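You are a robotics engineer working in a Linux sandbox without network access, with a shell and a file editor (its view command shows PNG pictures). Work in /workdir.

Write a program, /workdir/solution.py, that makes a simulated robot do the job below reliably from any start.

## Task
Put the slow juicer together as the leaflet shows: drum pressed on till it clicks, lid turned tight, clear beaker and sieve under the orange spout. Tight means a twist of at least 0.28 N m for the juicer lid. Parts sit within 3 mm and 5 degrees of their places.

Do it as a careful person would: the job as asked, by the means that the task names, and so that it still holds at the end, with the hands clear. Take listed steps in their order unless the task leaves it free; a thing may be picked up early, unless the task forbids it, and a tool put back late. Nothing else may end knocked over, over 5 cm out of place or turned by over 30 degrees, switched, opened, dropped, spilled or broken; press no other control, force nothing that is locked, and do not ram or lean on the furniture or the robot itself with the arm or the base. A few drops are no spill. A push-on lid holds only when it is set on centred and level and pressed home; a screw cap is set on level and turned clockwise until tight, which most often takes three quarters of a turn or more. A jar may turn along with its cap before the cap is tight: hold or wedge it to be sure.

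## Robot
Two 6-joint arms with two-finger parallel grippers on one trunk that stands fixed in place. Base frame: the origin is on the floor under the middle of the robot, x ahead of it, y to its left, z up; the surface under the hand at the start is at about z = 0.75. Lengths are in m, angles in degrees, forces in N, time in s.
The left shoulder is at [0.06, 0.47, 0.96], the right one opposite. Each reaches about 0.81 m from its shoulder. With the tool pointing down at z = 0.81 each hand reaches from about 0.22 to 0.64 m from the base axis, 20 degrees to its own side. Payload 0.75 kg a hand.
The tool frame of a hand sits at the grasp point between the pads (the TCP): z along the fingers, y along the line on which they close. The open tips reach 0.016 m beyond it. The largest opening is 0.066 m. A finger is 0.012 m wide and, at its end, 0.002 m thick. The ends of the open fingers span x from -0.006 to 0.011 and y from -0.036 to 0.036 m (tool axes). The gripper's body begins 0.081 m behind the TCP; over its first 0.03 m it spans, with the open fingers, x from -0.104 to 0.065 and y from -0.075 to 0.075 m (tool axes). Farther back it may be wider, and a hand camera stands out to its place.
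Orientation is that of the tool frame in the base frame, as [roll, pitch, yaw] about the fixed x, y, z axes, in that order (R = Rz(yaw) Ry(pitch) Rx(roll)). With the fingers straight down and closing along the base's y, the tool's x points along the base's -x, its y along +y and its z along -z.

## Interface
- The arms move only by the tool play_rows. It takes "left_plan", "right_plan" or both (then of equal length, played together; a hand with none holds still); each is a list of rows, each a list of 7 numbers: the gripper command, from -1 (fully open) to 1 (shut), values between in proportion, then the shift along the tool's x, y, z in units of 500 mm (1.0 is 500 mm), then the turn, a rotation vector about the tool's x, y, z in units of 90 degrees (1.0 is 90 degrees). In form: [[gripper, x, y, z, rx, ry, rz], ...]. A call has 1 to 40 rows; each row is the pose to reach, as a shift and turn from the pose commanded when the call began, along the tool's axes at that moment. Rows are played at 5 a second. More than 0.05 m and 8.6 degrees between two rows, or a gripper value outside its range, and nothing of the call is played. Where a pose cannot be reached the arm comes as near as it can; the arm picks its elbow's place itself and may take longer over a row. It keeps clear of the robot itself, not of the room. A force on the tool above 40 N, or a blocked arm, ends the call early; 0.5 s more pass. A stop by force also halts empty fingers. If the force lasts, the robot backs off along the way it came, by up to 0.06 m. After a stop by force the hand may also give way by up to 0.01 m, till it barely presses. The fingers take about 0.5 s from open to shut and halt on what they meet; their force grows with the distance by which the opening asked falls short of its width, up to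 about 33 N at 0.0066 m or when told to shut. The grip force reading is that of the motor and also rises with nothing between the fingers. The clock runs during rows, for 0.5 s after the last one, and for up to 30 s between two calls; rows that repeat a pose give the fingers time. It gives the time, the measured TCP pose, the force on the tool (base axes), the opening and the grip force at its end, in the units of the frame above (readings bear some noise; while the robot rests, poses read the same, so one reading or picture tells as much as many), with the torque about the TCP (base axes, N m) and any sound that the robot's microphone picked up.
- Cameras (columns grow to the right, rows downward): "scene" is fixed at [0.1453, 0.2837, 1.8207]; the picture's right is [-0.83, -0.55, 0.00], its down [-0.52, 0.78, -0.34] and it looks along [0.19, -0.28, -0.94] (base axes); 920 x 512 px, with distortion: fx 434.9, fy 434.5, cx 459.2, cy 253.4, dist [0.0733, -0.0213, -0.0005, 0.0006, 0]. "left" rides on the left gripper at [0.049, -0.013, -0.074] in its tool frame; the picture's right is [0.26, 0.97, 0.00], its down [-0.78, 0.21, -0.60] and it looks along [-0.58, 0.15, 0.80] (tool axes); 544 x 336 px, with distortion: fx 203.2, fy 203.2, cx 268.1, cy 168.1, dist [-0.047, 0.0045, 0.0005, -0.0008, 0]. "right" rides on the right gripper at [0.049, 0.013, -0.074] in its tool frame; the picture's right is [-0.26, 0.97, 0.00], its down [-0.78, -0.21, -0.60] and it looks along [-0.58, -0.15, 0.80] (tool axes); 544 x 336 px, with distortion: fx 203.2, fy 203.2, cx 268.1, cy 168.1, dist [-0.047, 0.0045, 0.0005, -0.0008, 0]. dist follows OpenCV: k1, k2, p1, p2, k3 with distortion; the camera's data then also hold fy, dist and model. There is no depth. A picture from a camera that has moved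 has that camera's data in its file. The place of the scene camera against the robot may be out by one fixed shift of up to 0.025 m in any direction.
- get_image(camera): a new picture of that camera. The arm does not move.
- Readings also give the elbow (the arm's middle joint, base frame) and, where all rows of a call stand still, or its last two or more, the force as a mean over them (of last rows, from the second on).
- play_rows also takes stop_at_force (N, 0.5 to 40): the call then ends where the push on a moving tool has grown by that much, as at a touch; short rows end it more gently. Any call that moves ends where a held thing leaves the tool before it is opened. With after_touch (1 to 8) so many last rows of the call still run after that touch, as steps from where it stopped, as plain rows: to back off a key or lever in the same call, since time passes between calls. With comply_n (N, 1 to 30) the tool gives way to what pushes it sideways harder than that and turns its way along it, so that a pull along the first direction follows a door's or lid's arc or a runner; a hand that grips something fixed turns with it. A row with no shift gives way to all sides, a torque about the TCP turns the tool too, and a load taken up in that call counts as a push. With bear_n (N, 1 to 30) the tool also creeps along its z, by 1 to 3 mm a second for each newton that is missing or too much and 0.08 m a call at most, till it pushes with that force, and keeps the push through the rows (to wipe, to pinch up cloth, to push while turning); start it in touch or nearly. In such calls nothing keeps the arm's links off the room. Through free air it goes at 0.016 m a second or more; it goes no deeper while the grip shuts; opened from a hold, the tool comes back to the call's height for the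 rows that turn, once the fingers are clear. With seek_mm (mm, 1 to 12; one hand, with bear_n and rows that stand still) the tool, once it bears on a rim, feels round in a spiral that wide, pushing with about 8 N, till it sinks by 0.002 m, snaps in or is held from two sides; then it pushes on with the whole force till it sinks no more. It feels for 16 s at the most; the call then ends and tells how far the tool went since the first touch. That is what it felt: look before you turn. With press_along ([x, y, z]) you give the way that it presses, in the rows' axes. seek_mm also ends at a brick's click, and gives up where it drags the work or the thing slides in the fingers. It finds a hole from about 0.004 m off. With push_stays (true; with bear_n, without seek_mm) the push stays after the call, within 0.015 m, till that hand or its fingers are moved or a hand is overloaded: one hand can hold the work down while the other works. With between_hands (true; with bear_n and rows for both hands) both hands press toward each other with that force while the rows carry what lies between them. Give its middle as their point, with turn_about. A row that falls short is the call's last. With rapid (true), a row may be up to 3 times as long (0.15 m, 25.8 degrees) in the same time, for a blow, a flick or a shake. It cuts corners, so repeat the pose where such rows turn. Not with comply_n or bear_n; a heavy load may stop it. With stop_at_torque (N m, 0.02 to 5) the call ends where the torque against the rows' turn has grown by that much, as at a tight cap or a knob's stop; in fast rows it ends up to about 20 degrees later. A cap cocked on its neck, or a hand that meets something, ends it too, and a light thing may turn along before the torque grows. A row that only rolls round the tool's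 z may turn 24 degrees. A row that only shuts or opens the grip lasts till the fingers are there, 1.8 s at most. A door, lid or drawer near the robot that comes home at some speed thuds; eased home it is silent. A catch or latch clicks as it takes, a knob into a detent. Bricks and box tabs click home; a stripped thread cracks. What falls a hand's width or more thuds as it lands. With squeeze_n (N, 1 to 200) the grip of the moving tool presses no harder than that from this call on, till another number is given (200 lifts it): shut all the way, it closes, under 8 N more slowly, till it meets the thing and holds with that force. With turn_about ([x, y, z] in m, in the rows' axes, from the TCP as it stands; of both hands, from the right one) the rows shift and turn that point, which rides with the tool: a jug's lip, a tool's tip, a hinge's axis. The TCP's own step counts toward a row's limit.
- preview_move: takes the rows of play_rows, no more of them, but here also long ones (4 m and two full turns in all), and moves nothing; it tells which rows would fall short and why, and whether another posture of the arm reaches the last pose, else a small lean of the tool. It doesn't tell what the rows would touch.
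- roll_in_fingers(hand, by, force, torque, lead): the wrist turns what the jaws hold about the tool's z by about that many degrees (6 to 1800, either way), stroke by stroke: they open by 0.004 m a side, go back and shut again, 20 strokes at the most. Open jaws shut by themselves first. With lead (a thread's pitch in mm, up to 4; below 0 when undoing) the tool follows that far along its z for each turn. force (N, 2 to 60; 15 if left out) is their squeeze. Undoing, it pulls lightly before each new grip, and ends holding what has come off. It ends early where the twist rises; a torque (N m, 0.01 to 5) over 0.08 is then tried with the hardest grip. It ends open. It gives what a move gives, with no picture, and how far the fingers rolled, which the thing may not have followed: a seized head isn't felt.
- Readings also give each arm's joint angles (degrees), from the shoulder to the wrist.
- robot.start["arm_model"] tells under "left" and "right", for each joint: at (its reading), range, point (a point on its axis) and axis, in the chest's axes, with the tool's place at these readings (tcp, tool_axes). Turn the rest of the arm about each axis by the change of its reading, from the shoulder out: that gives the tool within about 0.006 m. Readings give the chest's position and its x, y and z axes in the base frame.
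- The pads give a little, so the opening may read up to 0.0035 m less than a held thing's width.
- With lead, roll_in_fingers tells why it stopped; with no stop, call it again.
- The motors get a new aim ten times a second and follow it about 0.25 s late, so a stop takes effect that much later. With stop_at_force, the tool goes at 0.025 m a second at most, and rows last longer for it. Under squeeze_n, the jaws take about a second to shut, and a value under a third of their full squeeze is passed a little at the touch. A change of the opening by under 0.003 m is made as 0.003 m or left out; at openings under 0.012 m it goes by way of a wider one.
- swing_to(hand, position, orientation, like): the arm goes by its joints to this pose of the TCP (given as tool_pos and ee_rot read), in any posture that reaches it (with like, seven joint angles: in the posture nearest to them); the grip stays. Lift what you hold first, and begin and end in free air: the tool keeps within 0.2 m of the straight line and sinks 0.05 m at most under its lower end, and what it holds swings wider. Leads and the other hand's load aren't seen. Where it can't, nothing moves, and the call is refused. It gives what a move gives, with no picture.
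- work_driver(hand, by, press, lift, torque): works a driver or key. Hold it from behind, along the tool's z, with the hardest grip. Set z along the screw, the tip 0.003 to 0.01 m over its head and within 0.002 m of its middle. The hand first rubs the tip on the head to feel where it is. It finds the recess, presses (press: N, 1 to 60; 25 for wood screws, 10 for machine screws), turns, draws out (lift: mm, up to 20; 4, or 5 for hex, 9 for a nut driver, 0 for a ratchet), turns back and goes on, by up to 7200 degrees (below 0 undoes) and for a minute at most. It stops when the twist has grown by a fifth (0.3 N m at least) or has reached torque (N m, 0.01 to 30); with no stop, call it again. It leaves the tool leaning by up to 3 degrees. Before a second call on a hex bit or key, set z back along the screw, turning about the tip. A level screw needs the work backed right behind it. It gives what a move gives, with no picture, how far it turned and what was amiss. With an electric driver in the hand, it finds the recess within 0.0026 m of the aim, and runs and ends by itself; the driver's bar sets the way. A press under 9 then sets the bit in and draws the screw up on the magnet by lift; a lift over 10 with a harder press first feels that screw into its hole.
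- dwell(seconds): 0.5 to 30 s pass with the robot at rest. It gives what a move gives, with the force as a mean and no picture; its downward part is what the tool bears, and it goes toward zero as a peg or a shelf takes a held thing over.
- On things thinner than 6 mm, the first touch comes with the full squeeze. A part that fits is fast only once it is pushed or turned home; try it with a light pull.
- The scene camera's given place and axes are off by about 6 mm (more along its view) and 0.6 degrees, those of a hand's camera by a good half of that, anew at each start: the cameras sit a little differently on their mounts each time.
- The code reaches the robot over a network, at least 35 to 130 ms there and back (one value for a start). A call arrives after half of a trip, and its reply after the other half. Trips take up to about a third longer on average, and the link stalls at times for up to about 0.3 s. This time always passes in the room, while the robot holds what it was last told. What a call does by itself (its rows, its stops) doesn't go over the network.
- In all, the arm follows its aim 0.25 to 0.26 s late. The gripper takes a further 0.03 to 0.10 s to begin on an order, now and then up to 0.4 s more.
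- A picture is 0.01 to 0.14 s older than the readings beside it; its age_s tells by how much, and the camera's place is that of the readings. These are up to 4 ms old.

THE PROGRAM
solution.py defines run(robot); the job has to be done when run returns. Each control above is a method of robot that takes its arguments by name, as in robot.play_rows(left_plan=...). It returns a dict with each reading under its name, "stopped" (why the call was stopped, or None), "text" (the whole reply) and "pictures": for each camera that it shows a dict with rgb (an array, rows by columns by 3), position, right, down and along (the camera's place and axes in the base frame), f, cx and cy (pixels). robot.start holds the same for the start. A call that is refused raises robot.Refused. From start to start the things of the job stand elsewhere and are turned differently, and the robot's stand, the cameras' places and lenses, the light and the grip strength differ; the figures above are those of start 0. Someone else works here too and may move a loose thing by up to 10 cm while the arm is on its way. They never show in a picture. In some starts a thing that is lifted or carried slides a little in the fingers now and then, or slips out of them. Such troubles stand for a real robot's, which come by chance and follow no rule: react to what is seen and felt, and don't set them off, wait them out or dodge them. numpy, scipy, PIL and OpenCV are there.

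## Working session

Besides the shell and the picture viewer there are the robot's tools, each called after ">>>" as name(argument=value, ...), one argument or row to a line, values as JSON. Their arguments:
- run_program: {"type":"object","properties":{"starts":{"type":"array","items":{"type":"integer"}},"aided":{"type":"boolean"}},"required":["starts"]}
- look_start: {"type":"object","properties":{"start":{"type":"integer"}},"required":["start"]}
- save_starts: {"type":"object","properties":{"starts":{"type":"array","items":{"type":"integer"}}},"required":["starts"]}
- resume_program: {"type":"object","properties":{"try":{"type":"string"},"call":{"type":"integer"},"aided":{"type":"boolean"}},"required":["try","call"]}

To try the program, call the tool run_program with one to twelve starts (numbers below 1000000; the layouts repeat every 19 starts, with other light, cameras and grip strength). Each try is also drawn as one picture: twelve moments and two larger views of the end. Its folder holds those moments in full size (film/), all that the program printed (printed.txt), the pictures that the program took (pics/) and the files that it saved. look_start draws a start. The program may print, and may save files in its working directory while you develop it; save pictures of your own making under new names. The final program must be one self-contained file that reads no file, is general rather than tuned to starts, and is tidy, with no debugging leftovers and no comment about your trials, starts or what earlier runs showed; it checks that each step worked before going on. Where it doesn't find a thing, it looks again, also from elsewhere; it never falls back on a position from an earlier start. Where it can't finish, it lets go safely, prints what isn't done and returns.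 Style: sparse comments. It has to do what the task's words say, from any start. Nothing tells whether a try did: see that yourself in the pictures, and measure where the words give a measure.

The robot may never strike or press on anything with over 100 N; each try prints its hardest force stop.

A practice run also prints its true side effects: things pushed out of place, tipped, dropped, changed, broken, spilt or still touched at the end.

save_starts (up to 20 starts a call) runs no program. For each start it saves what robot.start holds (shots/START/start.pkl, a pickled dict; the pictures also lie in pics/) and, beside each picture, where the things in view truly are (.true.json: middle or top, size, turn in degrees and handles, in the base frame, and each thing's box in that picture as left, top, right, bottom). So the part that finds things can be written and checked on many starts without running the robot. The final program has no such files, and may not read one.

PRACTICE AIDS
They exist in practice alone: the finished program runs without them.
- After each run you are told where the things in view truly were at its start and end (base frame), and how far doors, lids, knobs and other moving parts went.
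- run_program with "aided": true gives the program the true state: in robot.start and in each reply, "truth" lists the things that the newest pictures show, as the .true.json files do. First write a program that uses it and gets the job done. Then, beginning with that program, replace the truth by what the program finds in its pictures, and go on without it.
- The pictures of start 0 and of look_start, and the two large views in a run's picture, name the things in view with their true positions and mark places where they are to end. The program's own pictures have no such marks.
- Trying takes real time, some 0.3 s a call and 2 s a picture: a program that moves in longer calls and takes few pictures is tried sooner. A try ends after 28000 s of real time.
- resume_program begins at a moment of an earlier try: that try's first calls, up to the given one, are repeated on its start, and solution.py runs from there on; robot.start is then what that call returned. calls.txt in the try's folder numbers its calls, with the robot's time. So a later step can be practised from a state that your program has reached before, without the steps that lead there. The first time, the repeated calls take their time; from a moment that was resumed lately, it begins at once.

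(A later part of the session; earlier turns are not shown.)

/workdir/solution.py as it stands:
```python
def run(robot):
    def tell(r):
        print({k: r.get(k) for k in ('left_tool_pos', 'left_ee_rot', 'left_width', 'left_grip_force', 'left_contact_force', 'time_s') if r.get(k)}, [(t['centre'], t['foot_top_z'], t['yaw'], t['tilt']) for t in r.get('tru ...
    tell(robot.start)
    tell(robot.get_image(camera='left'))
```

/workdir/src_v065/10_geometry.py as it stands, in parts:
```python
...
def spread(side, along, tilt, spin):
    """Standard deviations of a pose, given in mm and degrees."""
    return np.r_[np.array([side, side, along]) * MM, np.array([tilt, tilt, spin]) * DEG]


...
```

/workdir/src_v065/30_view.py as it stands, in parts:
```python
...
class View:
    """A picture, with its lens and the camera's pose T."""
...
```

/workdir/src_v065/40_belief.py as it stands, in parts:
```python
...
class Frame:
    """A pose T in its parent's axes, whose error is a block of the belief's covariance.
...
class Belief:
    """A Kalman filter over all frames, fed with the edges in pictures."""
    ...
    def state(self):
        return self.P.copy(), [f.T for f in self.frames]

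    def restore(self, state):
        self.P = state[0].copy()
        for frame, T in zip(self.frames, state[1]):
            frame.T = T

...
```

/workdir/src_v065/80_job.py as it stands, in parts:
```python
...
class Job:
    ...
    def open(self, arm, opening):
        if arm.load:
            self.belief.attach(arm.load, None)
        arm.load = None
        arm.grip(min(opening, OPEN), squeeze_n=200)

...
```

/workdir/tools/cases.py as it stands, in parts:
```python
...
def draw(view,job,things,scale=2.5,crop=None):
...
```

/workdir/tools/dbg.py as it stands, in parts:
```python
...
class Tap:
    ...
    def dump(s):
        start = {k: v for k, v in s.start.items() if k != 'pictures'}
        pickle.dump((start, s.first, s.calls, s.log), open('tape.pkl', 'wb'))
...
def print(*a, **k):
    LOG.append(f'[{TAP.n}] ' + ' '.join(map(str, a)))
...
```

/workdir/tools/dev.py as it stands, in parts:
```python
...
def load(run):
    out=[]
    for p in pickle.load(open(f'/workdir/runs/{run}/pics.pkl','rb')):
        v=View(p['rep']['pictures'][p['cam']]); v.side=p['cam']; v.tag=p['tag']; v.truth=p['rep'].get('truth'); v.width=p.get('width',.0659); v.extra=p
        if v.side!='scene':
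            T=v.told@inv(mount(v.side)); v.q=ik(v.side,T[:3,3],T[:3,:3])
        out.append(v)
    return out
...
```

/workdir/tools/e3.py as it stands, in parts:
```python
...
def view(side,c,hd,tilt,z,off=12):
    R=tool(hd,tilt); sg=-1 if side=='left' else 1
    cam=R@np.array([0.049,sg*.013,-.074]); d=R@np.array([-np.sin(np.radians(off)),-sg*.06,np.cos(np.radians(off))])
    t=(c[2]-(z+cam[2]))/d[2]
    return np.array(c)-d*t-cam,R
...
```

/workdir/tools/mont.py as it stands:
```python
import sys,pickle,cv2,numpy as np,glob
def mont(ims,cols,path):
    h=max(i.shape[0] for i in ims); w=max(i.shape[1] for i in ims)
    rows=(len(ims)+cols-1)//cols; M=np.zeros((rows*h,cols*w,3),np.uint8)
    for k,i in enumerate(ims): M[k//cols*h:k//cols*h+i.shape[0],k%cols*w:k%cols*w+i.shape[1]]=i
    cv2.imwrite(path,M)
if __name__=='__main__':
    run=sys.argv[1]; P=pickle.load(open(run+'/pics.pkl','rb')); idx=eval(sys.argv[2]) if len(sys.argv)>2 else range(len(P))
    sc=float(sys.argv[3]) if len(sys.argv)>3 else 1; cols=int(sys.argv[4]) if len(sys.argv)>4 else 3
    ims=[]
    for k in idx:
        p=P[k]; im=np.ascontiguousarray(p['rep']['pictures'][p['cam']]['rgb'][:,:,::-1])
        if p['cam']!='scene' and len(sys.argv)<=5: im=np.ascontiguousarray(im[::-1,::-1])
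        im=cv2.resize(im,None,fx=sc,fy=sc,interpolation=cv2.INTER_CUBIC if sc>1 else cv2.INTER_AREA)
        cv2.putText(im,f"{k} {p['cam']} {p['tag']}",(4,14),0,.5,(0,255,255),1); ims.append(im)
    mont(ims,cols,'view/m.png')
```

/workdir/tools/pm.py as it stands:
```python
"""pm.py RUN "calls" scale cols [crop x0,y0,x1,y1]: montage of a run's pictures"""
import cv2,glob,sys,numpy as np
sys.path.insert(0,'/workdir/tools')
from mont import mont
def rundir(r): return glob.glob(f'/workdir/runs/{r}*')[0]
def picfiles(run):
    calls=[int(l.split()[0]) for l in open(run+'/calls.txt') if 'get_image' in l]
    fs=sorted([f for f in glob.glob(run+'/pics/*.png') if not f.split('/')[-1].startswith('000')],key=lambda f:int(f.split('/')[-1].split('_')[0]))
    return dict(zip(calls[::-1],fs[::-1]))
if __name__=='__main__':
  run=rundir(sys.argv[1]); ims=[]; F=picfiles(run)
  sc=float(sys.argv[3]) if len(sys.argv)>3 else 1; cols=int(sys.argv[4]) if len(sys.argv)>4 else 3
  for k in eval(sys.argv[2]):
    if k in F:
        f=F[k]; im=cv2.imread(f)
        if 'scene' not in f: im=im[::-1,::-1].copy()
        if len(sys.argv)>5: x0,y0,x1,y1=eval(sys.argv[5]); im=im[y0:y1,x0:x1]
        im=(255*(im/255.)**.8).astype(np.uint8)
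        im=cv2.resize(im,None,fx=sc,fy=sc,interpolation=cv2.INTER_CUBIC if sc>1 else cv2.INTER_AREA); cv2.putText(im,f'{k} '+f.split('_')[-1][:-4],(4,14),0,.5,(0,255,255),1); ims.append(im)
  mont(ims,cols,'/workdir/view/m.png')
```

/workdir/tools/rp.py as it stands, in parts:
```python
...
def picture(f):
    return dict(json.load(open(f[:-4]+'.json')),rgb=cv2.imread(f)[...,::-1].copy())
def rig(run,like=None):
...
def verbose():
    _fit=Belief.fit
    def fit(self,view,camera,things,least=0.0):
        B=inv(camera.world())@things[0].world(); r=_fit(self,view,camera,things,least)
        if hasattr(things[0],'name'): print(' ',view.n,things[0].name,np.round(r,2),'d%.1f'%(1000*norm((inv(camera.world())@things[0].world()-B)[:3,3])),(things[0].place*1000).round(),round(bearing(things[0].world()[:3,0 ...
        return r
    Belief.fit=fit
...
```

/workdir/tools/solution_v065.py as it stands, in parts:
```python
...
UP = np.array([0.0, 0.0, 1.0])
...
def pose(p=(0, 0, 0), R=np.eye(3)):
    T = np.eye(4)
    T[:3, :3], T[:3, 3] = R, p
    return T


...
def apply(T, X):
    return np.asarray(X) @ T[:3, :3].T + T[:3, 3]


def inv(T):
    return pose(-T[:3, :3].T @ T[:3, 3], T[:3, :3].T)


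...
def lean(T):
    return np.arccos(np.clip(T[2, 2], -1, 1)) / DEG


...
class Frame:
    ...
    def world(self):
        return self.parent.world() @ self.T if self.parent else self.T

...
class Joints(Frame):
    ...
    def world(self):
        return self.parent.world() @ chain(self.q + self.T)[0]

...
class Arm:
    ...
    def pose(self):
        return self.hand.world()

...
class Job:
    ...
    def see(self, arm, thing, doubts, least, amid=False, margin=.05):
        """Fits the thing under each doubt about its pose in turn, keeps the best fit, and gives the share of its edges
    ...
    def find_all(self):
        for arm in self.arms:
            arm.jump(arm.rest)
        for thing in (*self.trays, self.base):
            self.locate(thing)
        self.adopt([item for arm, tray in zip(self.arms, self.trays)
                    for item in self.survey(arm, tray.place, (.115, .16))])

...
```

>>> resume_program(
  try="067_start162",
  call=174,
  aided=true,
)

```text
start 162: the program ran to its end; ended at 357 s after 1 calls; force stops 0; side effects: none; picture: runs/068_start162/film.png
truly, at the start (base frame, m): slow juicer base middle [0.61, -0.048, 0.813], turned -88.0 degrees; green wiper cage middle [0.544, 0.17, 0.781], turned -87.0 degrees; clear juice beaker middle [0.422, 0.37, 0.786], turned -87.0 degrees; froth sieve middle [0.427, 0.276, 0.769], turned -87.0 degrees; orange seal middle [0.431, 0.194, 0.759], turned -87.0 degrees; cone strainer middle [0.544, -0.373, 0.786], turned -91.0 degrees; black pulp beaker middle [0.542, -0.467, 0.786], turned -91.0 degrees; brown auger middle [0.428, -0.255, 0.788], turned -91.0 degrees; cream feed cone middle [0.432, -0.347, 0.771], turned -91.0 degrees; black pusher middle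 [0.431, -0.441, 0.79], turned -91.0 degrees; juicing drum middle [0.537, 0.327, 0.779], turned -87.0 degrees; juicer lid middle [0.54, -0.263, 0.796], turned -91.0 degrees; right juicer tray middle [0.488, -0.356, 0.756], turned -91.0 degrees; bar spoon middle [0.625, -0.41, 0.754], turned 88.0 degrees; left juicer tray middle [0.485, 0.269, 0.756], turned -87.0 degrees; blue ice cream ball middle [0.713, -0.32, 0.779], turned -10.0 degrees
truly, at the end (base frame, m): slow juicer base middle [0.436, -0.035, 0.813], turned -93.0 degrees; green wiper cage middle [0.544, 0.17, 0.781], turned -87.0 degrees; clear juice beaker middle [0.441, 0.059, 0.794], turned -162.0 degrees; froth sieve middle [0.427, 0.276, 0.769], turned -87.0 degrees; orange seal middle [0.431, 0.194, 0.759], turned -87.0 degrees; cone strainer middle [0.544, -0.373, 0.786], turned -91.0 degrees; black pulp beaker middle [0.431, -0.129, 0.794], turned -41.0 degrees; brown auger middle [0.428, -0.255, 0.788], turned -91.0 degrees; cream feed cone middle [0.432, -0.347, 0.771], turned -91.0 degrees; black pusher middle [0.431, -0.441, 0.79], turned -91.0 degrees; juicing drum middle [0.537, 0.327, 0.779], turned -87.0 degrees; juicer lid middle [0.54, -0.263, 0.796], turned -91.0 degrees; left juicer tray middle [0.485, 0.269, 0.756], turned -87.0 degrees; mug middle [0.67, 0.345, 0.797], turned 110.0 degrees; tall glass middle [0.69, 0.45, 0.825], turned -90.0 degrees; paper straw middle [0.673, 0.531, 0.858], turned -84.0 degrees
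truly, parts that move: window handle turns from 0 (shut) to 90 (open) degrees: 0 at the start, 0 to 0 on the way, 0 at the end
{'left_tool_pos': [0.415, 0.2761, 0.8071], 'left_ee_rot': [-179.8, 21.7, 167.1], 'left_width': 0.0659, 'left_grip_force': 0.1, 'left_contact_force': [1.7, -0.2, -0.6], 'time_s': 356.6} [([0.427, 0.276, 0.769], [0.754, 0.785], -87.0, 0)]
{} [([0.427, 0.276, 0.769], [0.754, 0.785], -87.0, 0)]
```

>>> resume_program(
  try="067_start162",
  call=175,
  aided=true,
)

```text
start 162: the program ran to its end; ended at 359 s after 1 calls; force stops 0; side effects: none; picture: runs/069_start162/film.png
truly, at the start (base frame, m): slow juicer base middle [0.61, -0.048, 0.813], turned -88.0 degrees; green wiper cage middle [0.544, 0.17, 0.781], turned -87.0 degrees; clear juice beaker middle [0.422, 0.37, 0.786], turned -87.0 degrees; froth sieve middle [0.427, 0.276, 0.769], turned -87.0 degrees; orange seal middle [0.431, 0.194, 0.759], turned -87.0 degrees; cone strainer middle [0.544, -0.373, 0.786], turned -91.0 degrees; black pulp beaker middle [0.542, -0.467, 0.786], turned -91.0 degrees; brown auger middle [0.428, -0.255, 0.788], turned -91.0 degrees; cream feed cone middle [0.432, -0.347, 0.771], turned -91.0 degrees; black pusher middle [0.431, -0.441, 0.79], turned -91.0 degrees; juicing drum middle [0.537, 0.327, 0.779], turned -87.0 degrees; juicer lid middle [0.54, -0.263, 0.796], turned -91.0 degrees; right juicer tray middle [0.488, -0.356, 0.756], turned -91.0 degrees; bar spoon middle [0.625, -0.41, 0.754], turned 88.0 degrees; left juicer tray middle [0.485, 0.269, 0.756], turned -87.0 degrees; blue ice cream ball middle [0.713, -0.32, 0.779], turned -10.0 degrees
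truly, at the end (base frame, m): slow juicer base middle [0.436, -0.035, 0.813], turned -93.0 degrees; green wiper cage middle [0.544, 0.17, 0.781], turned -87.0 degrees; clear juice beaker middle [0.441, 0.059, 0.794], turned -162.0 degrees; froth sieve middle [0.427, 0.276, 0.769], turned -87.0 degrees; orange seal middle [0.431, 0.194, 0.759], turned -87.0 degrees; cone strainer middle [0.544, -0.373, 0.786], turned -91.0 degrees; black pulp beaker middle [0.431, -0.129, 0.794], turned -41.0 degrees; brown auger middle [0.428, -0.255, 0.788], turned -91.0 degrees; cream feed cone middle [0.432, -0.347, 0.771], turned -91.0 degrees; black pusher middle [0.431, -0.441, 0.79], turned -91.0 degrees; juicing drum middle [0.537, 0.327, 0.779], turned -87.0 degrees; juicer lid middle [0.54, -0.263, 0.796], turned -91.0 degrees; left juicer tray middle [0.485, 0.269, 0.756], turned -87.0 degrees; mug middle [0.67, 0.345, 0.797], turned 110.0 degrees; tall glass middle [0.69, 0.45, 0.825], turned -90.0 degrees; paper straw middle [0.673, 0.531, 0.858], turned -84.0 degrees
{'left_tool_pos': [0.415, 0.2763, 0.8071], 'left_ee_rot': [180.0, 21.7, 166.9], 'left_grip_force': 24.4, 'left_contact_force': [0.0, 1.0, -0.3], 'time_s': 358.9} [([0.427, 0.276, 0.769], [0.754, 0.785], -87.0, 0)]
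{} [([0.427, 0.276, 0.769], [0.754, 0.785], -87.0, 0)]
```

```bash
cd /workdir; cp tools/solution_v065.py solution.py; ls runs/068_start162/pics | tail -4; cd tools; cat > r162.py <<'EOF'
from rp import *
verbose()
job=rig('067_start162'); job.find_all()
L,R=job.arms; ALL=sorted(picfiles(glob.glob('/workdir/runs/067_start162')[0]).items())
def skip(n): job.F=[x for x in ALL if x[0]>=n]
s=job.parts[2]; print('sieve',s.place, 'tray',job.trays[0].place)
ims=[]
for n in (169,171,179,181):
    skip(n)
    for f,k in zip(L.fingers,(1,-1)): f.T=pose((0,k*.033,0))
    print(n,job.see(L,s,job.STANDING,s.plain),s.place,lean(s.world()),'hand',L.pose[:3,3], 'rel',apply(inv(L.pose),s.place+s.hold*UP))
    ims.append(draw(job.view,job,[s],4,45))
cv2.imwrite('/workdir/view/m.png',np.vstack([np.hstack(ims[:2]),np.hstack(ims[2:])]))
EOF
grep -n "def draw" -A14 cases.py | head -30; ls ../shots/162 2>/dev/null
```

```text
208_left.json
208_left.png
24:def draw(view,job,things,scale=2.5,crop=None):
25-    im=cv2.resize((255*(view.rgb[...,::-1]/255.)**.8).astype(np.uint8),None,fx=scale,fy=scale,interpolation=cv2.INTER_CUBIC); B=job.belief.bodies()
26-    for k,t in enumerate(things):
27-        for p in view.trace(t.shape,t.world(),B)[2]: cv2.circle(im,tuple(((p+.5)*scale-.5).round().astype(int)),1,[(0,0,255),(0,255,255),(255,0,0),(255,0,255)][min(k,1)],-1)
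28-    if crop:
29-        c=(view.project(apply(things[0].world(),things[0].shape.middle))*scale).astype(int); h=int(crop*scale)
30-        im=cv2.copyMakeBorder(im,h,h,h,h,0)[c[1]:c[1]+2*h,c[0]:c[0]+2*h]
31-    return im[::-1,::-1].copy()
```

>>> save_starts(
  starts=[162,165],
)

```text
shots/162: start.pkl, pics/000_scene.true.json, pics/000_right.true.json, pics/000_left.true.json
shots/165: start.pkl, pics/000_scene.true.json, pics/000_right.true.json, pics/000_left.true.json
```

```bash
cd /workdir/tools; python3 r162.py 2>&1 | tail -32
```

```text
  4 left tray [0.72] d12.7 [496. 262. 750.] 1.1
  4 left tray [0.72] d53.0 [493. 250. 750.] -0.4
  4 left tray [0.72] d49.8 [498. 277. 750.] 3.5
  7 right tray [0.58] d5.6 [ 488. -363.  750.] -2.8
  7 right tray [0.58] d34.8 [ 484. -363.  750.] -2.8
  7 right tray [0.58] d62.6 [ 480. -359.  750.] -1.7
  9 base [0.86] d1.1 [614. -58. 750.] 1.0
  9 base [0.85] d24.2 [622. -68. 750.] -0.7
  9 base [0.47] d7.8 [ 622. -250.  750.] 10.3
  12 left tray [0.63] d4.1 [491. 271. 750.] 1.6
  14 left tray [0.62] d9.6 [485. 270. 750.] 2.7
  16 left tray [0.72] d5.8 [486. 277. 750.] 4.9
  19 right tray [0.55] d3.4 [ 493. -361.  750.] -1.6
  21 right tray [0.52] d2.4 [ 492. -360.  750.] -1.0
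  23 right tray [0.42] d2.2 [ 491. -361.  750.] -1.1
sieve [0.43 0.28 0.75] tray [0.49 0.28 0.75]
  169 sieve [0.85] d4.6 [422. 281. 754.] -0.3
  169 sieve [0.84] d4.7 [421. 280. 754.] -0.7
  169 sieve [0.84] d4.5 [422. 280. 754.] 0.0
169 0.8454521398338891 [0.42 0.28 0.75] 0.29283374800572776 hand [0.4  0.28 0.86] rel [ 0.01 -0.    0.08]
  171 sieve [0.82] d0.9 [421. 281. 754.] -0.2
  171 sieve [0.82] d0.9 [422. 282. 754.] 0.1
  171 sieve [0.82] d0.9 [422. 281. 754.] -0.3
171 0.8193896257246375 [0.42 0.28 0.75] 0.28002454623880046 hand [0.41 0.28 0.81] rel [0.   0.   0.03]
  179 sieve [0.84] d5.6 [421. 282. 754.] -0.7
  179 sieve [0.83] d5.6 [425. 284. 754.] -0.2
  179 sieve [0.83] d5.7 [425. 285. 755.] -0.2
179 0.8371496288480962 [0.42 0.28 0.75] 0.17531532994896773 hand [0.4  0.3  0.86] rel [0.   0.   0.09]
  181 sieve [0.85] d0.9 [421. 282. 754.] -0.9
  181 sieve [0.85] d0.9 [422. 282. 754.] -1.1
  181 sieve [0.85] d0.9 [422. 282. 754.] -0.7
181 0.8499005603242205 [0.42 0.28 0.75] 0.0738138506660349 hand [0.42 0.29 0.81] rel [ 0.   -0.    0.03]
```

View /workdir/view/m.png

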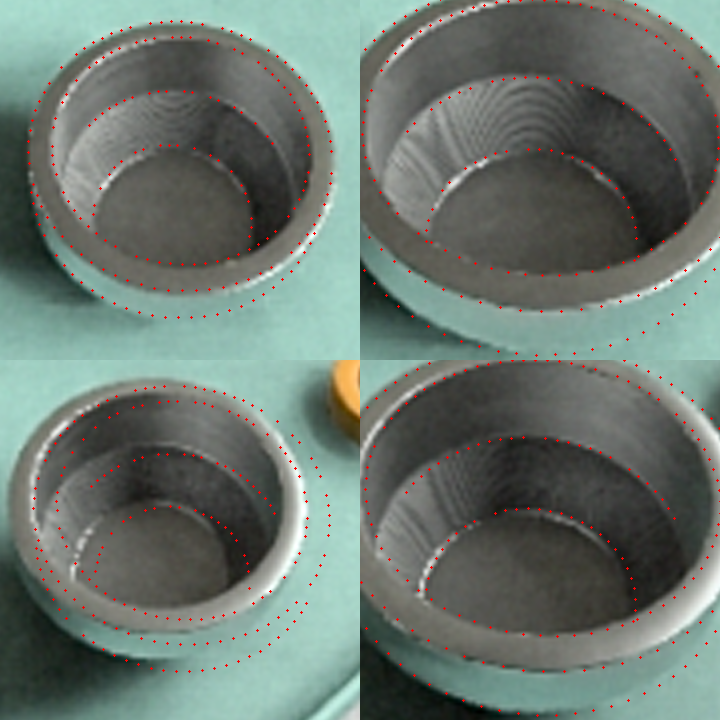

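```bash
cd /workdir/tools; cat > r162.py <<'EOF'
from rp import *
np.set_printoptions(precision=1,suppress=True)
job=rig('067_start162'); L,R=job.arms; M0=L.camera.T.copy()
_fit=Belief.fit
def fit(self,view,camera,things,least=0.0):
    r=_fit(self,view,camera,things,least)
    if camera is L.camera: print(view.n,getattr(things[0],'name','finger'),np.round(np.array(r)*100),'mount',(L.camera.T[:3,3]-M0[:3,3])*1000,gap(M0,L.camera.T)[3:]/DEG,np.sqrt(np.diag(self.P)[L.camera.columns][:3])*1000)
    return r
Belief.fit=fit
job.find_all()
ALL=sorted(picfiles(glob.glob('/workdir/runs/067_start162')[0]).items())
def skip(n): job.F=[x for x in ALL if x[0]>=n]
s=job.parts[2]; ims=[]
for n in (169,171):
    skip(n)
    for f,k in zip(L.fingers,(1,-1)): f.T=pose((0,k*.033,0))
    job.see(L,s,job.STANDING[:1],s.plain); print('hand',L.pose[:3,3]*1000,'read',(job.view.told@inv(M0))[:3,3]*1000, 'rel',apply(inv(L.pose),s.place+s.hold*UP)*1000)
job.view.T=L.camera.world()
im=draw(job.view,job,[s,*L.fingers],2.4)
import glob
f=sorted(glob.glob('/workdir/runs/068_start162/pics/*left.png'),key=lambda f:int(f.split('/')[-1].split('_')[0]))[-1]
v=View(picture(f)); print(f,'read',(v.told@inv(M0))[:3,3]*1000)
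cv2.imwrite('/workdir/view/m.png',np.vstack([im,draw(v,job,[],2.4)]))
EOF
python3 r162.py 2>&1 | tail -32
```

```text
4 finger [37. 70.] mount [-1.4 -1.9 -7.2] [-0.2 -0.   0.2] [0.3 0.3 0.5]
4 left tray [72.] mount [-1.4 -1.8 -7.1] [-0.2 -0.   0.2] [0.3 0.3 0.5]
4 left tray [72.] mount [-1.4 -1.9 -7.1] [-0.2 -0.   0.2] [0.3 0.3 0.5]
4 left tray [72.] mount [-1.4 -1.8 -7.1] [-0.2 -0.   0.2] [0.3 0.3 0.5]
12 finger [34. 59.] mount [-1.4 -1.8 -6.9] [-0.2 -0.1  0.2] [0.3 0.2 0.4]
12 left tray [63.] mount [-1.4 -1.8 -6.9] [-0.2 -0.   0.2] [0.3 0.2 0.4]
14 finger [40. 62.] mount [-1.4 -1.9 -6.9] [-0.2 -0.   0.2] [0.3 0.2 0.3]
14 left tray [62.] mount [-1.4 -1.8 -6.6] [-0.2 -0.1  0.2] [0.3 0.2 0.3]
16 finger [39. 68.] mount [-1.3 -1.7 -6.7] [-0.3 -0.1  0.2] [0.3 0.2 0.3]
16 left tray [72.] mount [-1.2 -1.7 -6.5] [-0.4 -0.2  0.2] [0.3 0.2 0.3]
169 sieve [85.] mount [-1.2 -1.7 -6.4] [-0.4 -0.2  0.2] [0.3 0.2 0.3]
hand [400.  284.4 863.6] read [395.2 280.1 874.6] rel [ 6.5 -1.3 84.8]
171 sieve [82.] mount [-1.2 -1.7 -6.4] [-0.4 -0.2  0.2] [0.3 0.2 0.3]
hand [414.4 281.3 812.3] read [409.5 275.2 824.2] rel [ 4.   1.1 31.2]
/workdir/runs/068_start162/pics/208_left.png read [415.2 275.6 806.8]
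```

View /workdir/view/m.png

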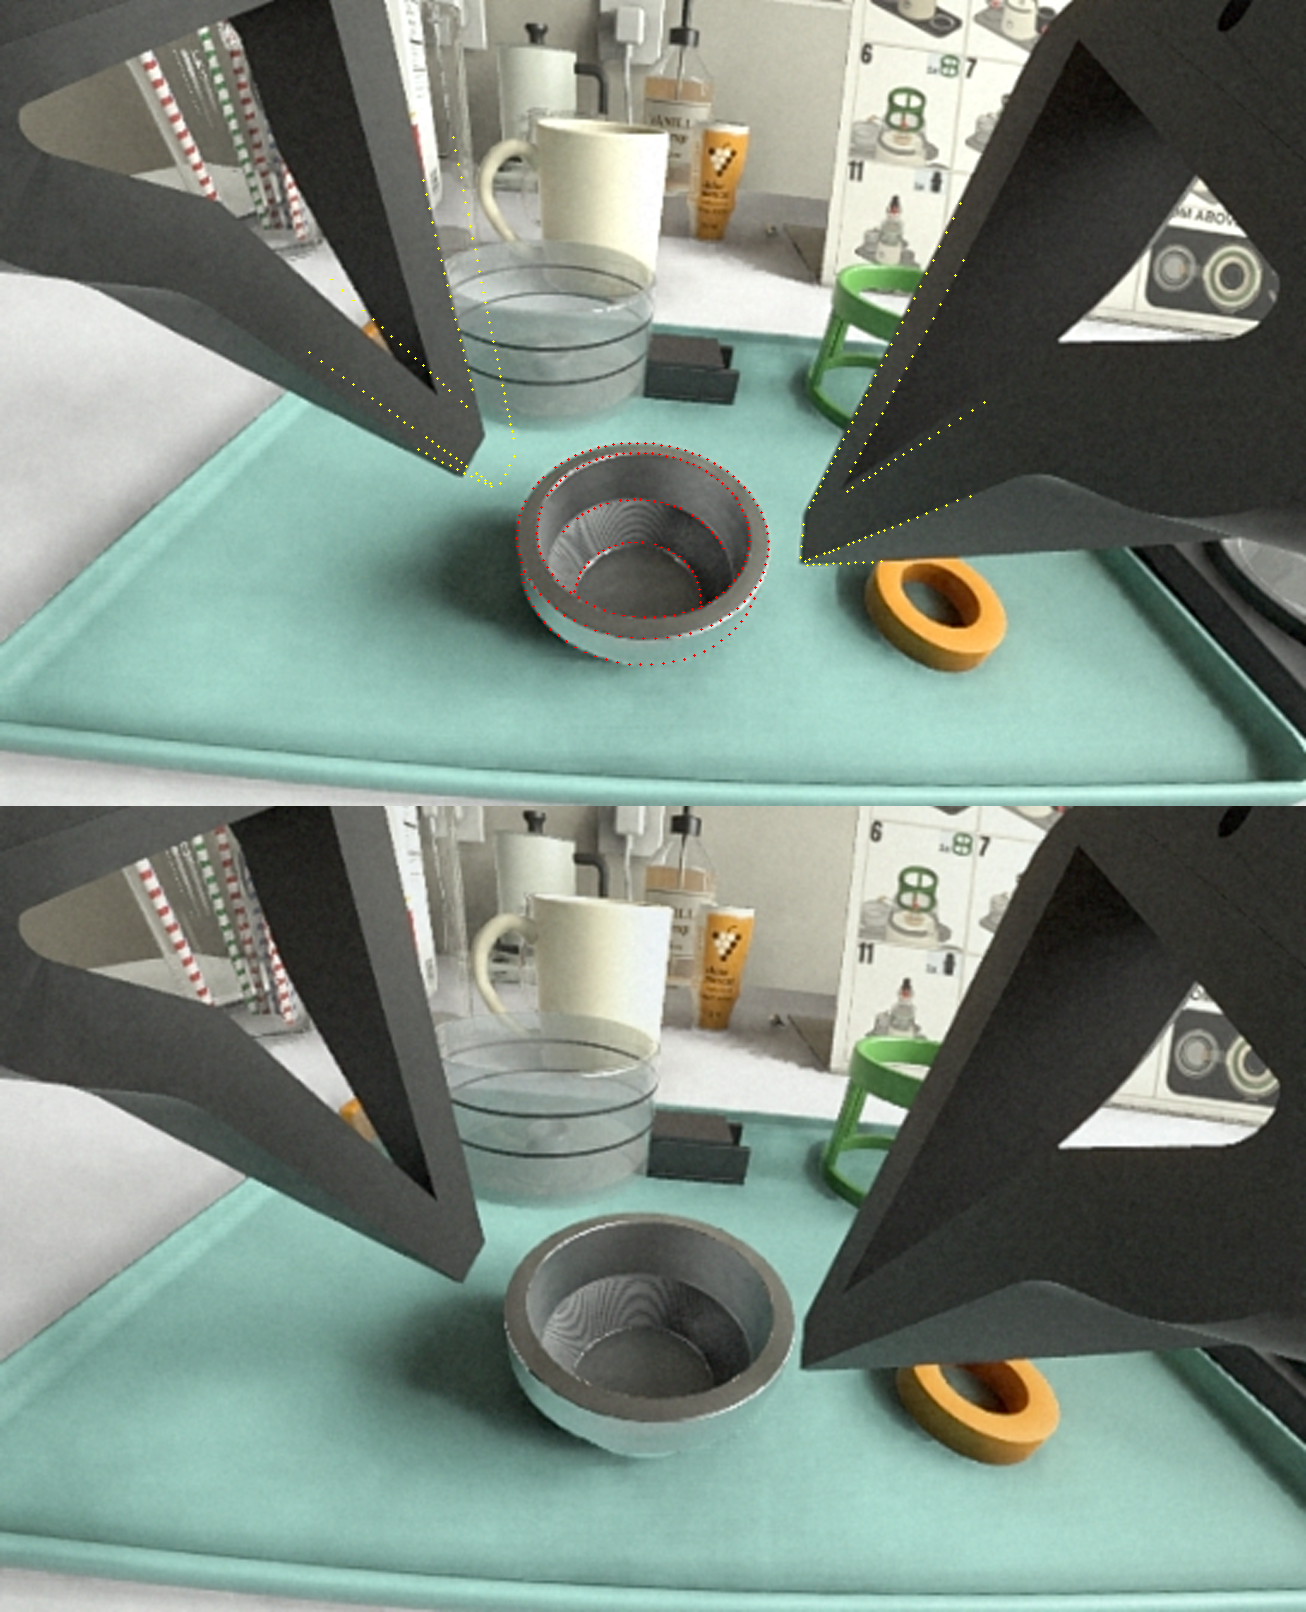

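```bash
cd /workdir; cd tools; cat > fc.py <<'EOF'
"""finger calibration: one fit per picture from the prior, against the best over all pictures"""
import os; os.environ['OMP_NUM_THREADS']='1'; os.environ['OPENBLAS_NUM_THREADS']='1'
from rp import *
np.set_printoptions(precision=1,suppress=True,linewidth=200)
def views(d,name):
    F=[f for n,f in sorted(picfiles(d).items()) if name in f and n<26][:4]
    return [View(picture(f)) for f in [f'{d}/pics/000_{name}.png']+F]
def setup(d,name):
    v=View(picture(f'{d}/pics/000_{name}.png'))
    side=1 if name=='left' else -1
    b=Belief(); hand=Frame(b,np.eye(4),spread(.001,.001,.001,.001))
    cam=Frame(b,MOUNT[name],spread(2,4,.22,.22),hand)
    fingers=[Frame(b,pose((0,s*.033,0)),spread(.1,.1,.01,.01),hand,FINGERS[s]) for s in (1,-1)]
    return b,cam,fingers
j=rig('067_start162'); MOUNT={a.name:a.camera.T for a in j.arms}
if __name__=='__main__':
  out=[]
  for d in sorted(sum((glob.glob(f'/workdir/runs/{r}_start*') for r in sys.argv[2:]),[])):
    for name in ('left','right'):
        b,cam,fingers=setup(d,name); V=views(d,name); st=b.state(); res=[]
        for v in V:
            b.restore(st); sh=b.fit(v,cam,fingers); res.append((sh,(cam.T[:3,3]-MOUNT[name][:3,3])*1000))
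        out.append((d[-12:],name,res))
  pickle.dump(out,open(sys.argv[1],'wb'))
EOF
(python3 fc.py /tmp/fa.pkl 055 056 060 &  python3 fc.py /tmp/fb.pkl 065 067; wait) 2>&1 | tail; python3 - <<'EOF'
import pickle,numpy as np
np.set_printoptions(precision=1,suppress=True,linewidth=200)
R=pickle.load(open('/tmp/fa.pkl','rb'))+pickle.load(open('/tmp/fb.pkl','rb'))
good=[];bad=[];M=[]
for d,n,res in R:
    best=max(res,key=lambda r:min(r[0]))[1]; M.append(best); e=[np.linalg.norm(r[1]-best) for r in res]
    for k,(r,x) in enumerate(zip(res,e)): (good if x<1.5 else bad).append(min(r[0]))
    if max(e)>1.5: print(d,n,best,[(np.round(np.array(r[0])*100).astype(int).tolist(),round(float(x),1)) for r,x in zip(res,e)])
print(len(good),np.percentile(good,[0,1,5,25,50])*100,len(bad),np.sort(bad)*100); M=np.array(M); print(M.mean(0),M.std(0),abs(M).max(0))
EOF
```

```text
056_start123 right [ 6.9  5.6 -5.1] [([94, 90], 0.0), ([77, 95], 0.2), ([31, 79], 5.2), ([65, 92], 0.0), ([94, 87], 0.2)]
060_start138 right [-2.1 -3.3  7.9] [([94, 92], 0.1), ([93, 93], 0.0), ([34, 82], 6.3), ([88, 96], 0.1), ([93, 80], 0.1)]
060_start143 left [-6.6  3.   9.3] [([93, 79], 0.3), ([70, 38], 6.2), ([79, 70], 0.2), ([84, 73], 0.4), ([84, 83], 0.0)]
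067_start160 right [ 3.7  7.4 -5.5] [([83, 87], 0.0), ([61, 91], 0.2), ([41, 71], 5.8), ([30, 75], 5.0), ([82, 75], 0.3)]
595 [46.7 56.2 61.1 68.4 76.3] 5 [30.2 31.3 34.3 37.9 40.9]
[0.8 0.1 0.1] [3.  2.5 3.3] [8.7 7.4 9.3]
```

```bash
cd /workdir/tools; grep get_image ../runs/067_start165/calls.txt | awk '{printf "%s ",$1}'; grep -n swing_to ../runs/067_start165/calls.txt;  python3 pm.py 067_start165 "range(128,200)" .6 4
```

```text
4 7 9 12 14 16 19 21 23 26 28 30 35 37 39 41 43 48 50 52 57 59 61 63 65 70 72 75 77 80 82 84 86 91 93 98 103 107 110 112 120 122 127 133 137 140 142 146 152 154 156 158 160 162 164 166 168 171 173 175 177 179 181 183 185 187 190 192 194 196 199 201 203 205 207 209 211 213 215 218 220 222 224 226 228 230 232 234 237 239 241 243 246 248 250 252 254 256 258 260 262 265 267 269 271 273 275 277 279 281 284 286 288 290 293 295 297 299 301 303 305 307 309 312 314 316 318 320 322 324 326 328 331 333 335 337 340 342 344 346 348 350 352 354 356 359 361 363 365 367 369 371 373 375 378 380 382 384 387 389 391 393 395 397 399 401 403 406 408 410 412 414 416 418 420 422 425 427 429 431 434 436 438 440 442 444 446 448 450 453 455 457 459 461 463 465 467 469 472 474 476 478 1:1 1.9 s swing_to
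2:2 3.5 s swing_to
151:151 302.1 s swing_to
```

View /workdir/view/m.png

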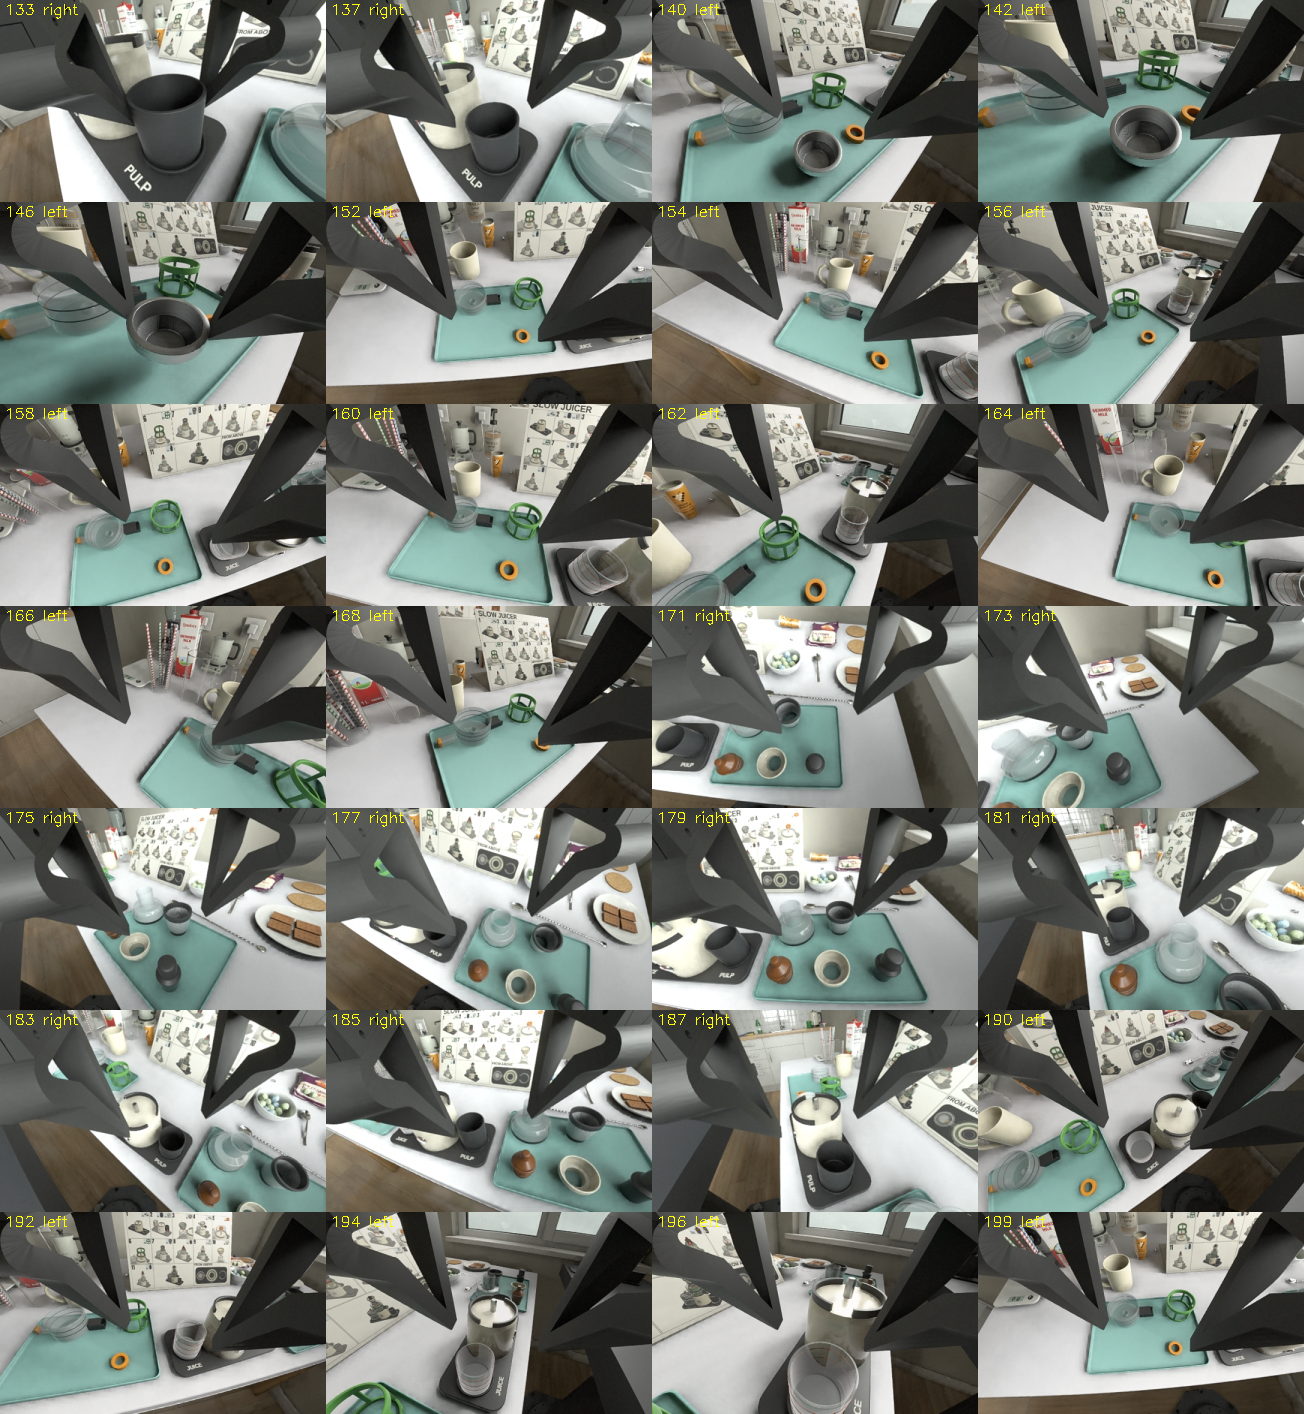

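View /workdir/runs/067_start165/film.png

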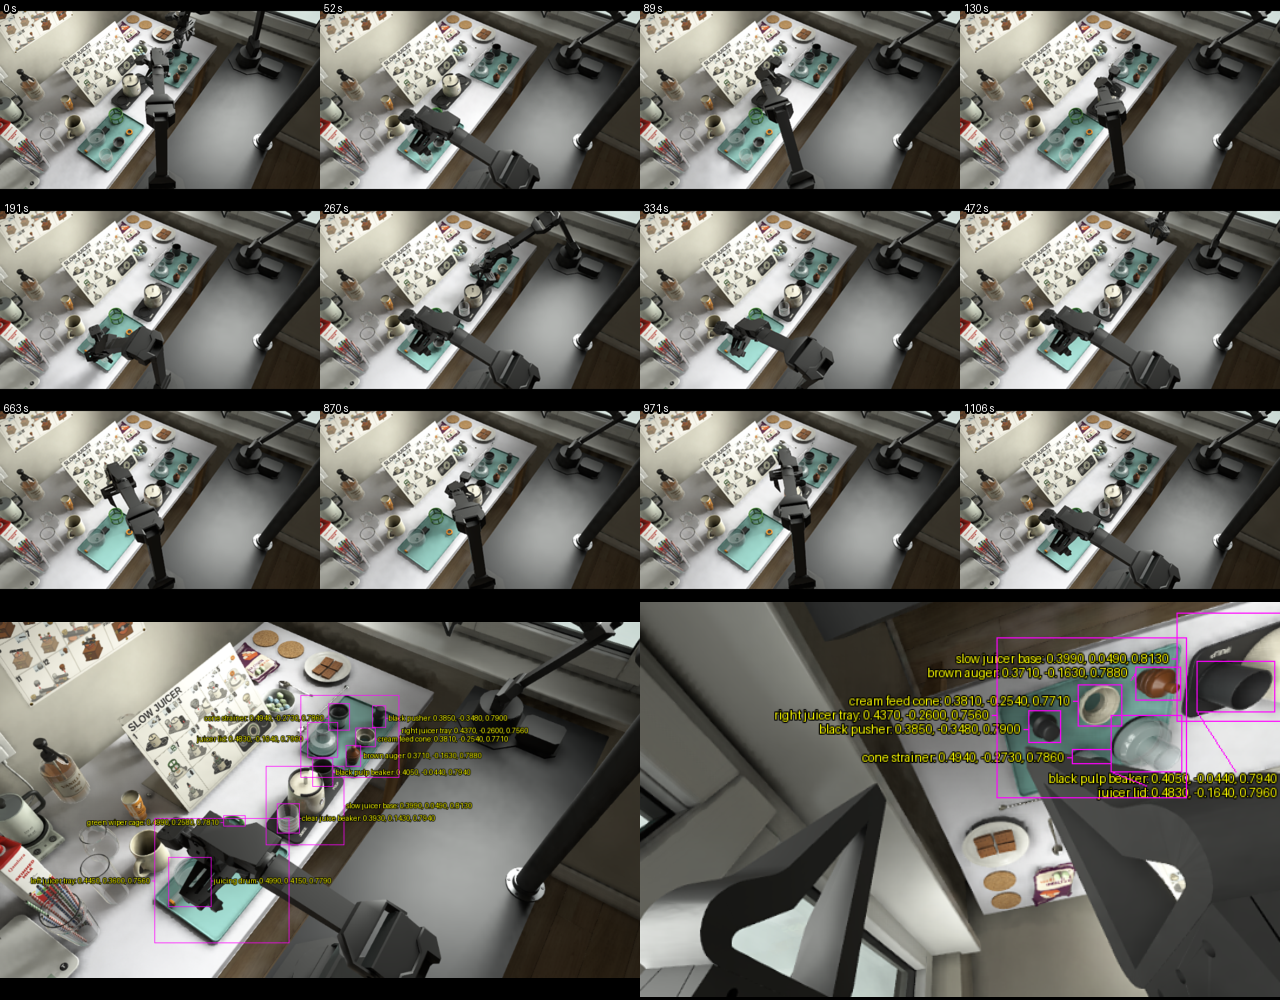

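```bash
cd /workdir; sed -n 143,152p runs/067_start165/calls.txt | awk '{printf "%s:%s:%s  ",$1,$2,$4}'; cat > solution.py <<'EOF'
def run(robot):
    def tell(r):
        print({k: r.get(k) for k in ('left_tool_pos', 'left_ee_rot', 'left_width', 'stopped') if r.get(k)}, [(t['centre'], t['tilt']) for t in r.get('truth') or [] if 'sieve' in t['name']], [l for l in r['text'].split('\n') if not l.startswith(('time', 'left_', 'right', 'chest', 'truth', 'left j'))])
    tell(robot.start)
    for c in ('left', 'scene'): tell(robot.get_image(camera=c))
    robot.dwell(seconds=3)
    for c in ('left', 'scene'): tell(robot.get_image(camera=c))
EOF
```

```text
143:286.5:play_rows  144:288.5:play_rows  145:290.9:play_rows  146:290.9:get_image  147:293.6:play_rows  148:295.1:play_rows  149:298.1:play_rows  150:301.2:play_rows  151:302.1:swing_to  152:302.1:get_image  
```

>>> resume_program(
  try="067_start165",
  call=147,
  aided=true,
)

```text
start 165: the program ran to its end; ended at 297 s after 5 calls; force stops 0; side effects: none; picture: runs/071_start165/film.png
truly, at the start (base frame, m): slow juicer base middle [0.55, 0.055, 0.813], turned -90.0 degrees; green wiper cage middle [0.499, 0.258, 0.781], turned -90.0 degrees; clear juice beaker middle [0.387, 0.464, 0.786], turned -90.0 degrees; froth sieve middle [0.387, 0.37, 0.769], turned -90.0 degrees; orange seal middle [0.387, 0.288, 0.759], turned -90.0 degrees; cone strainer middle [0.494, -0.273, 0.786], turned -87.0 degrees; black pulp beaker middle [0.498, -0.367, 0.786], turned -87.0 degrees; brown auger middle [0.371, -0.163, 0.788], turned -87.0 degrees; cream feed cone middle [0.381, -0.254, 0.771], turned -87.0 degrees; black pusher middle [0.385, -0.348, 0.79], turned -87.0 degrees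; juicing drum middle [0.499, 0.415, 0.779], turned -90.0 degrees; juicer lid middle [0.483, -0.164, 0.796], turned -87.0 degrees; right juicer tray middle [0.437, -0.26, 0.756], turned -87.0 degrees; bar spoon middle [0.575, -0.31, 0.754], turned 88.0 degrees; left juicer tray middle [0.445, 0.36, 0.756], turned -90.0 degrees; blue ice cream ball middle [0.663, -0.22, 0.779], turned -10.0 degrees
truly, at the end (base frame, m): slow juicer base middle [0.399, 0.049, 0.813], turned -86.0 degrees; green wiper cage middle [0.499, 0.258, 0.781], turned -90.0 degrees; clear juice beaker middle [0.393, 0.143, 0.794], turned -105.0 degrees; orange seal middle [0.387, 0.288, 0.759], turned -90.0 degrees; cone strainer middle [0.494, -0.273, 0.786], turned -87.0 degrees; black pulp beaker middle [0.405, -0.044, 0.794], turned -47.0 degrees; brown auger middle [0.371, -0.163, 0.788], turned -87.0 degrees; cream feed cone middle [0.381, -0.254, 0.771], turned -87.0 degrees; black pusher middle [0.385, -0.348, 0.79], turned -87.0 degrees; juicing drum middle [0.499, 0.415, 0.779], turned -90.0 degrees; juicer lid middle [0.483, -0.164, 0.796], turned -87.0 degrees; left juicer tray middle [0.445, 0.36, 0.756], turned -90.0 degrees; mug middle [0.62, 0.445, 0.797], turned 110.0 degrees; tall glass middle [0.64, 0.55, 0.825], turned -90.0 degrees; paper straw middle [0.623, 0.631, 0.858], turned -84.0 degrees; paper straw middle [0.635, 0.635, 0.858], turned -50.0 degrees
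{'left_tool_pos': [0.3915, 0.3648, 0.9095], 'left_ee_rot': [179.9, 20.5, 125.6], 'stopped': 'stopped in row 6 (left hand): the held thing left the tool; the commanded pose is now the measured one'} [([-0.058, 0.193, 0.077], 146)] ['heard: thud', 'stopped in row 6 (left hand): the held thing left the tool; the commanded pose is now the measured one']
{} [([-0.058, 0.178, 0.078], 131)] ['taken']
{} [] ['taken']
{} [] ['taken']
{} [] ['taken']
```

```bash
cd /workdir; cp tools/solution_v065.py solution.py
```

```text
(no output)
```

```bash
cd /workdir; cat > tools/p165.py <<'EOF'
import numpy as np
from scipy.spatial.transform import Rotation
def run(robot):
    def tell(r):
        print({k: r.get(k) for k in ('left_tool_pos', 'left_width', 'left_grip_force', 'time_s') if r.get(k)}, [(t['centre'], t['tilt']) for t in r.get('truth') or [] if 'sieve' in t['name']], [l[:60] for l in r['text'].split('\n') if l.startswith(('heard', 'stopped'))])
        return r
    r = tell(robot.play_rows(left_plan=[[1, 0, 0, 0, 0, 0, 0]] * 2, squeeze_n=SQ))
    up = Rotation.from_euler('xyz', r['left_ee_rot'], degrees=True).as_matrix()[2] * .018 / .5
    tell(robot.play_rows(left_plan=[[1, *(up * min(k, 6)).tolist(), 0, 0, 0] for k in range(1, 9)]))
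    tell(robot.get_image(camera='left'))
    robot.dwell(seconds=2)
    for c in ('left', 'scene'): tell(robot.get_image(camera=c))
EOF
(cat tools/p165.py; echo "SQ = 200") > solution.py
```

```text
(no output)
```

>>> resume_program(
  try="067_start165",
  call=146,
  aided=true,
)

```text
start 165: the program ran to its end; ended at 297 s after 6 calls; force stops 0; side effects: none; picture: runs/072_start165/film.png
truly, at the start (base frame, m): slow juicer base middle [0.55, 0.055, 0.813], turned -90.0 degrees; green wiper cage middle [0.499, 0.258, 0.781], turned -90.0 degrees; clear juice beaker middle [0.387, 0.464, 0.786], turned -90.0 degrees; froth sieve middle [0.387, 0.37, 0.769], turned -90.0 degrees; orange seal middle [0.387, 0.288, 0.759], turned -90.0 degrees; cone strainer middle [0.494, -0.273, 0.786], turned -87.0 degrees; black pulp beaker middle [0.498, -0.367, 0.786], turned -87.0 degrees; brown auger middle [0.371, -0.163, 0.788], turned -87.0 degrees; cream feed cone middle [0.381, -0.254, 0.771], turned -87.0 degrees; black pusher middle [0.385, -0.348, 0.79], turned -87.0 degrees; juicing drum middle [0.499, 0.415, 0.779], turned -90.0 degrees; juicer lid middle [0.483, -0.164, 0.796], turned -87.0 degrees; right juicer tray middle [0.437, -0.26, 0.756], turned -87.0 degrees; bar spoon middle [0.575, -0.31, 0.754], turned 88.0 degrees; left juicer tray middle [0.445, 0.36, 0.756], turned -90.0 degrees; blue ice cream ball middle [0.663, -0.22, 0.779], turned -10.0 degrees
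truly, at the end (base frame, m): slow juicer base middle [0.399, 0.049, 0.813], turned -86.0 degrees; green wiper cage middle [0.499, 0.258, 0.781], turned -90.0 degrees; clear juice beaker middle [0.393, 0.143, 0.794], turned -105.0 degrees; froth sieve middle [0.374, 0.358, 0.777], turned -91.0 degrees; orange seal middle [0.387, 0.288, 0.759], turned -90.0 degrees; cone strainer middle [0.494, -0.273, 0.786], turned -87.0 degrees; black pulp beaker middle [0.405, -0.044, 0.794], turned -47.0 degrees; brown auger middle [0.371, -0.163, 0.788], turned -87.0 degrees; cream feed cone middle [0.381, -0.254, 0.771], turned -87.0 degrees; black pusher middle [0.385, -0.348, 0.79], turned -87.0 degrees; juicing drum middle [0.5, 0.415, 0.779], turned -90.0 degrees; juicer lid middle [0.483, -0.164, 0.796], turned -87.0 degrees; left juicer tray middle [0.445, 0.36, 0.756], turned -90.0 degrees; mug middle [0.62, 0.445, 0.797], turned 110.0 degrees; tall glass middle [0.64, 0.55, 0.825], turned -90.0 degrees; paper straw middle [0.623, 0.631, 0.858], turned -84.0 degrees
{'left_tool_pos': [0.3868, 0.3687, 0.8185], 'left_width': 0.0571, 'left_grip_force': 32.8, 'time_s': 291.9} [([0.387, 0.37, 0.794], 0)] []
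{'left_tool_pos': [0.3817, 0.368, 0.9092], 'left_grip_force': 22.9, 'time_s': 294.1} [([0.374, 0.359, 0.777], 62)] ['stopped in row 6 (left hand): the held thing left the tool; ']
{} [([0.374, 0.359, 0.777], 62)] []
{} [([0.374, 0.358, 0.777], 62)] []
{} [([0.374, 0.358, 0.777], 62)] []
```

```bash
cd /workdir; (cat tools/p165.py; echo "SQ = 8") > solution.py
```

```text
(no output)
```

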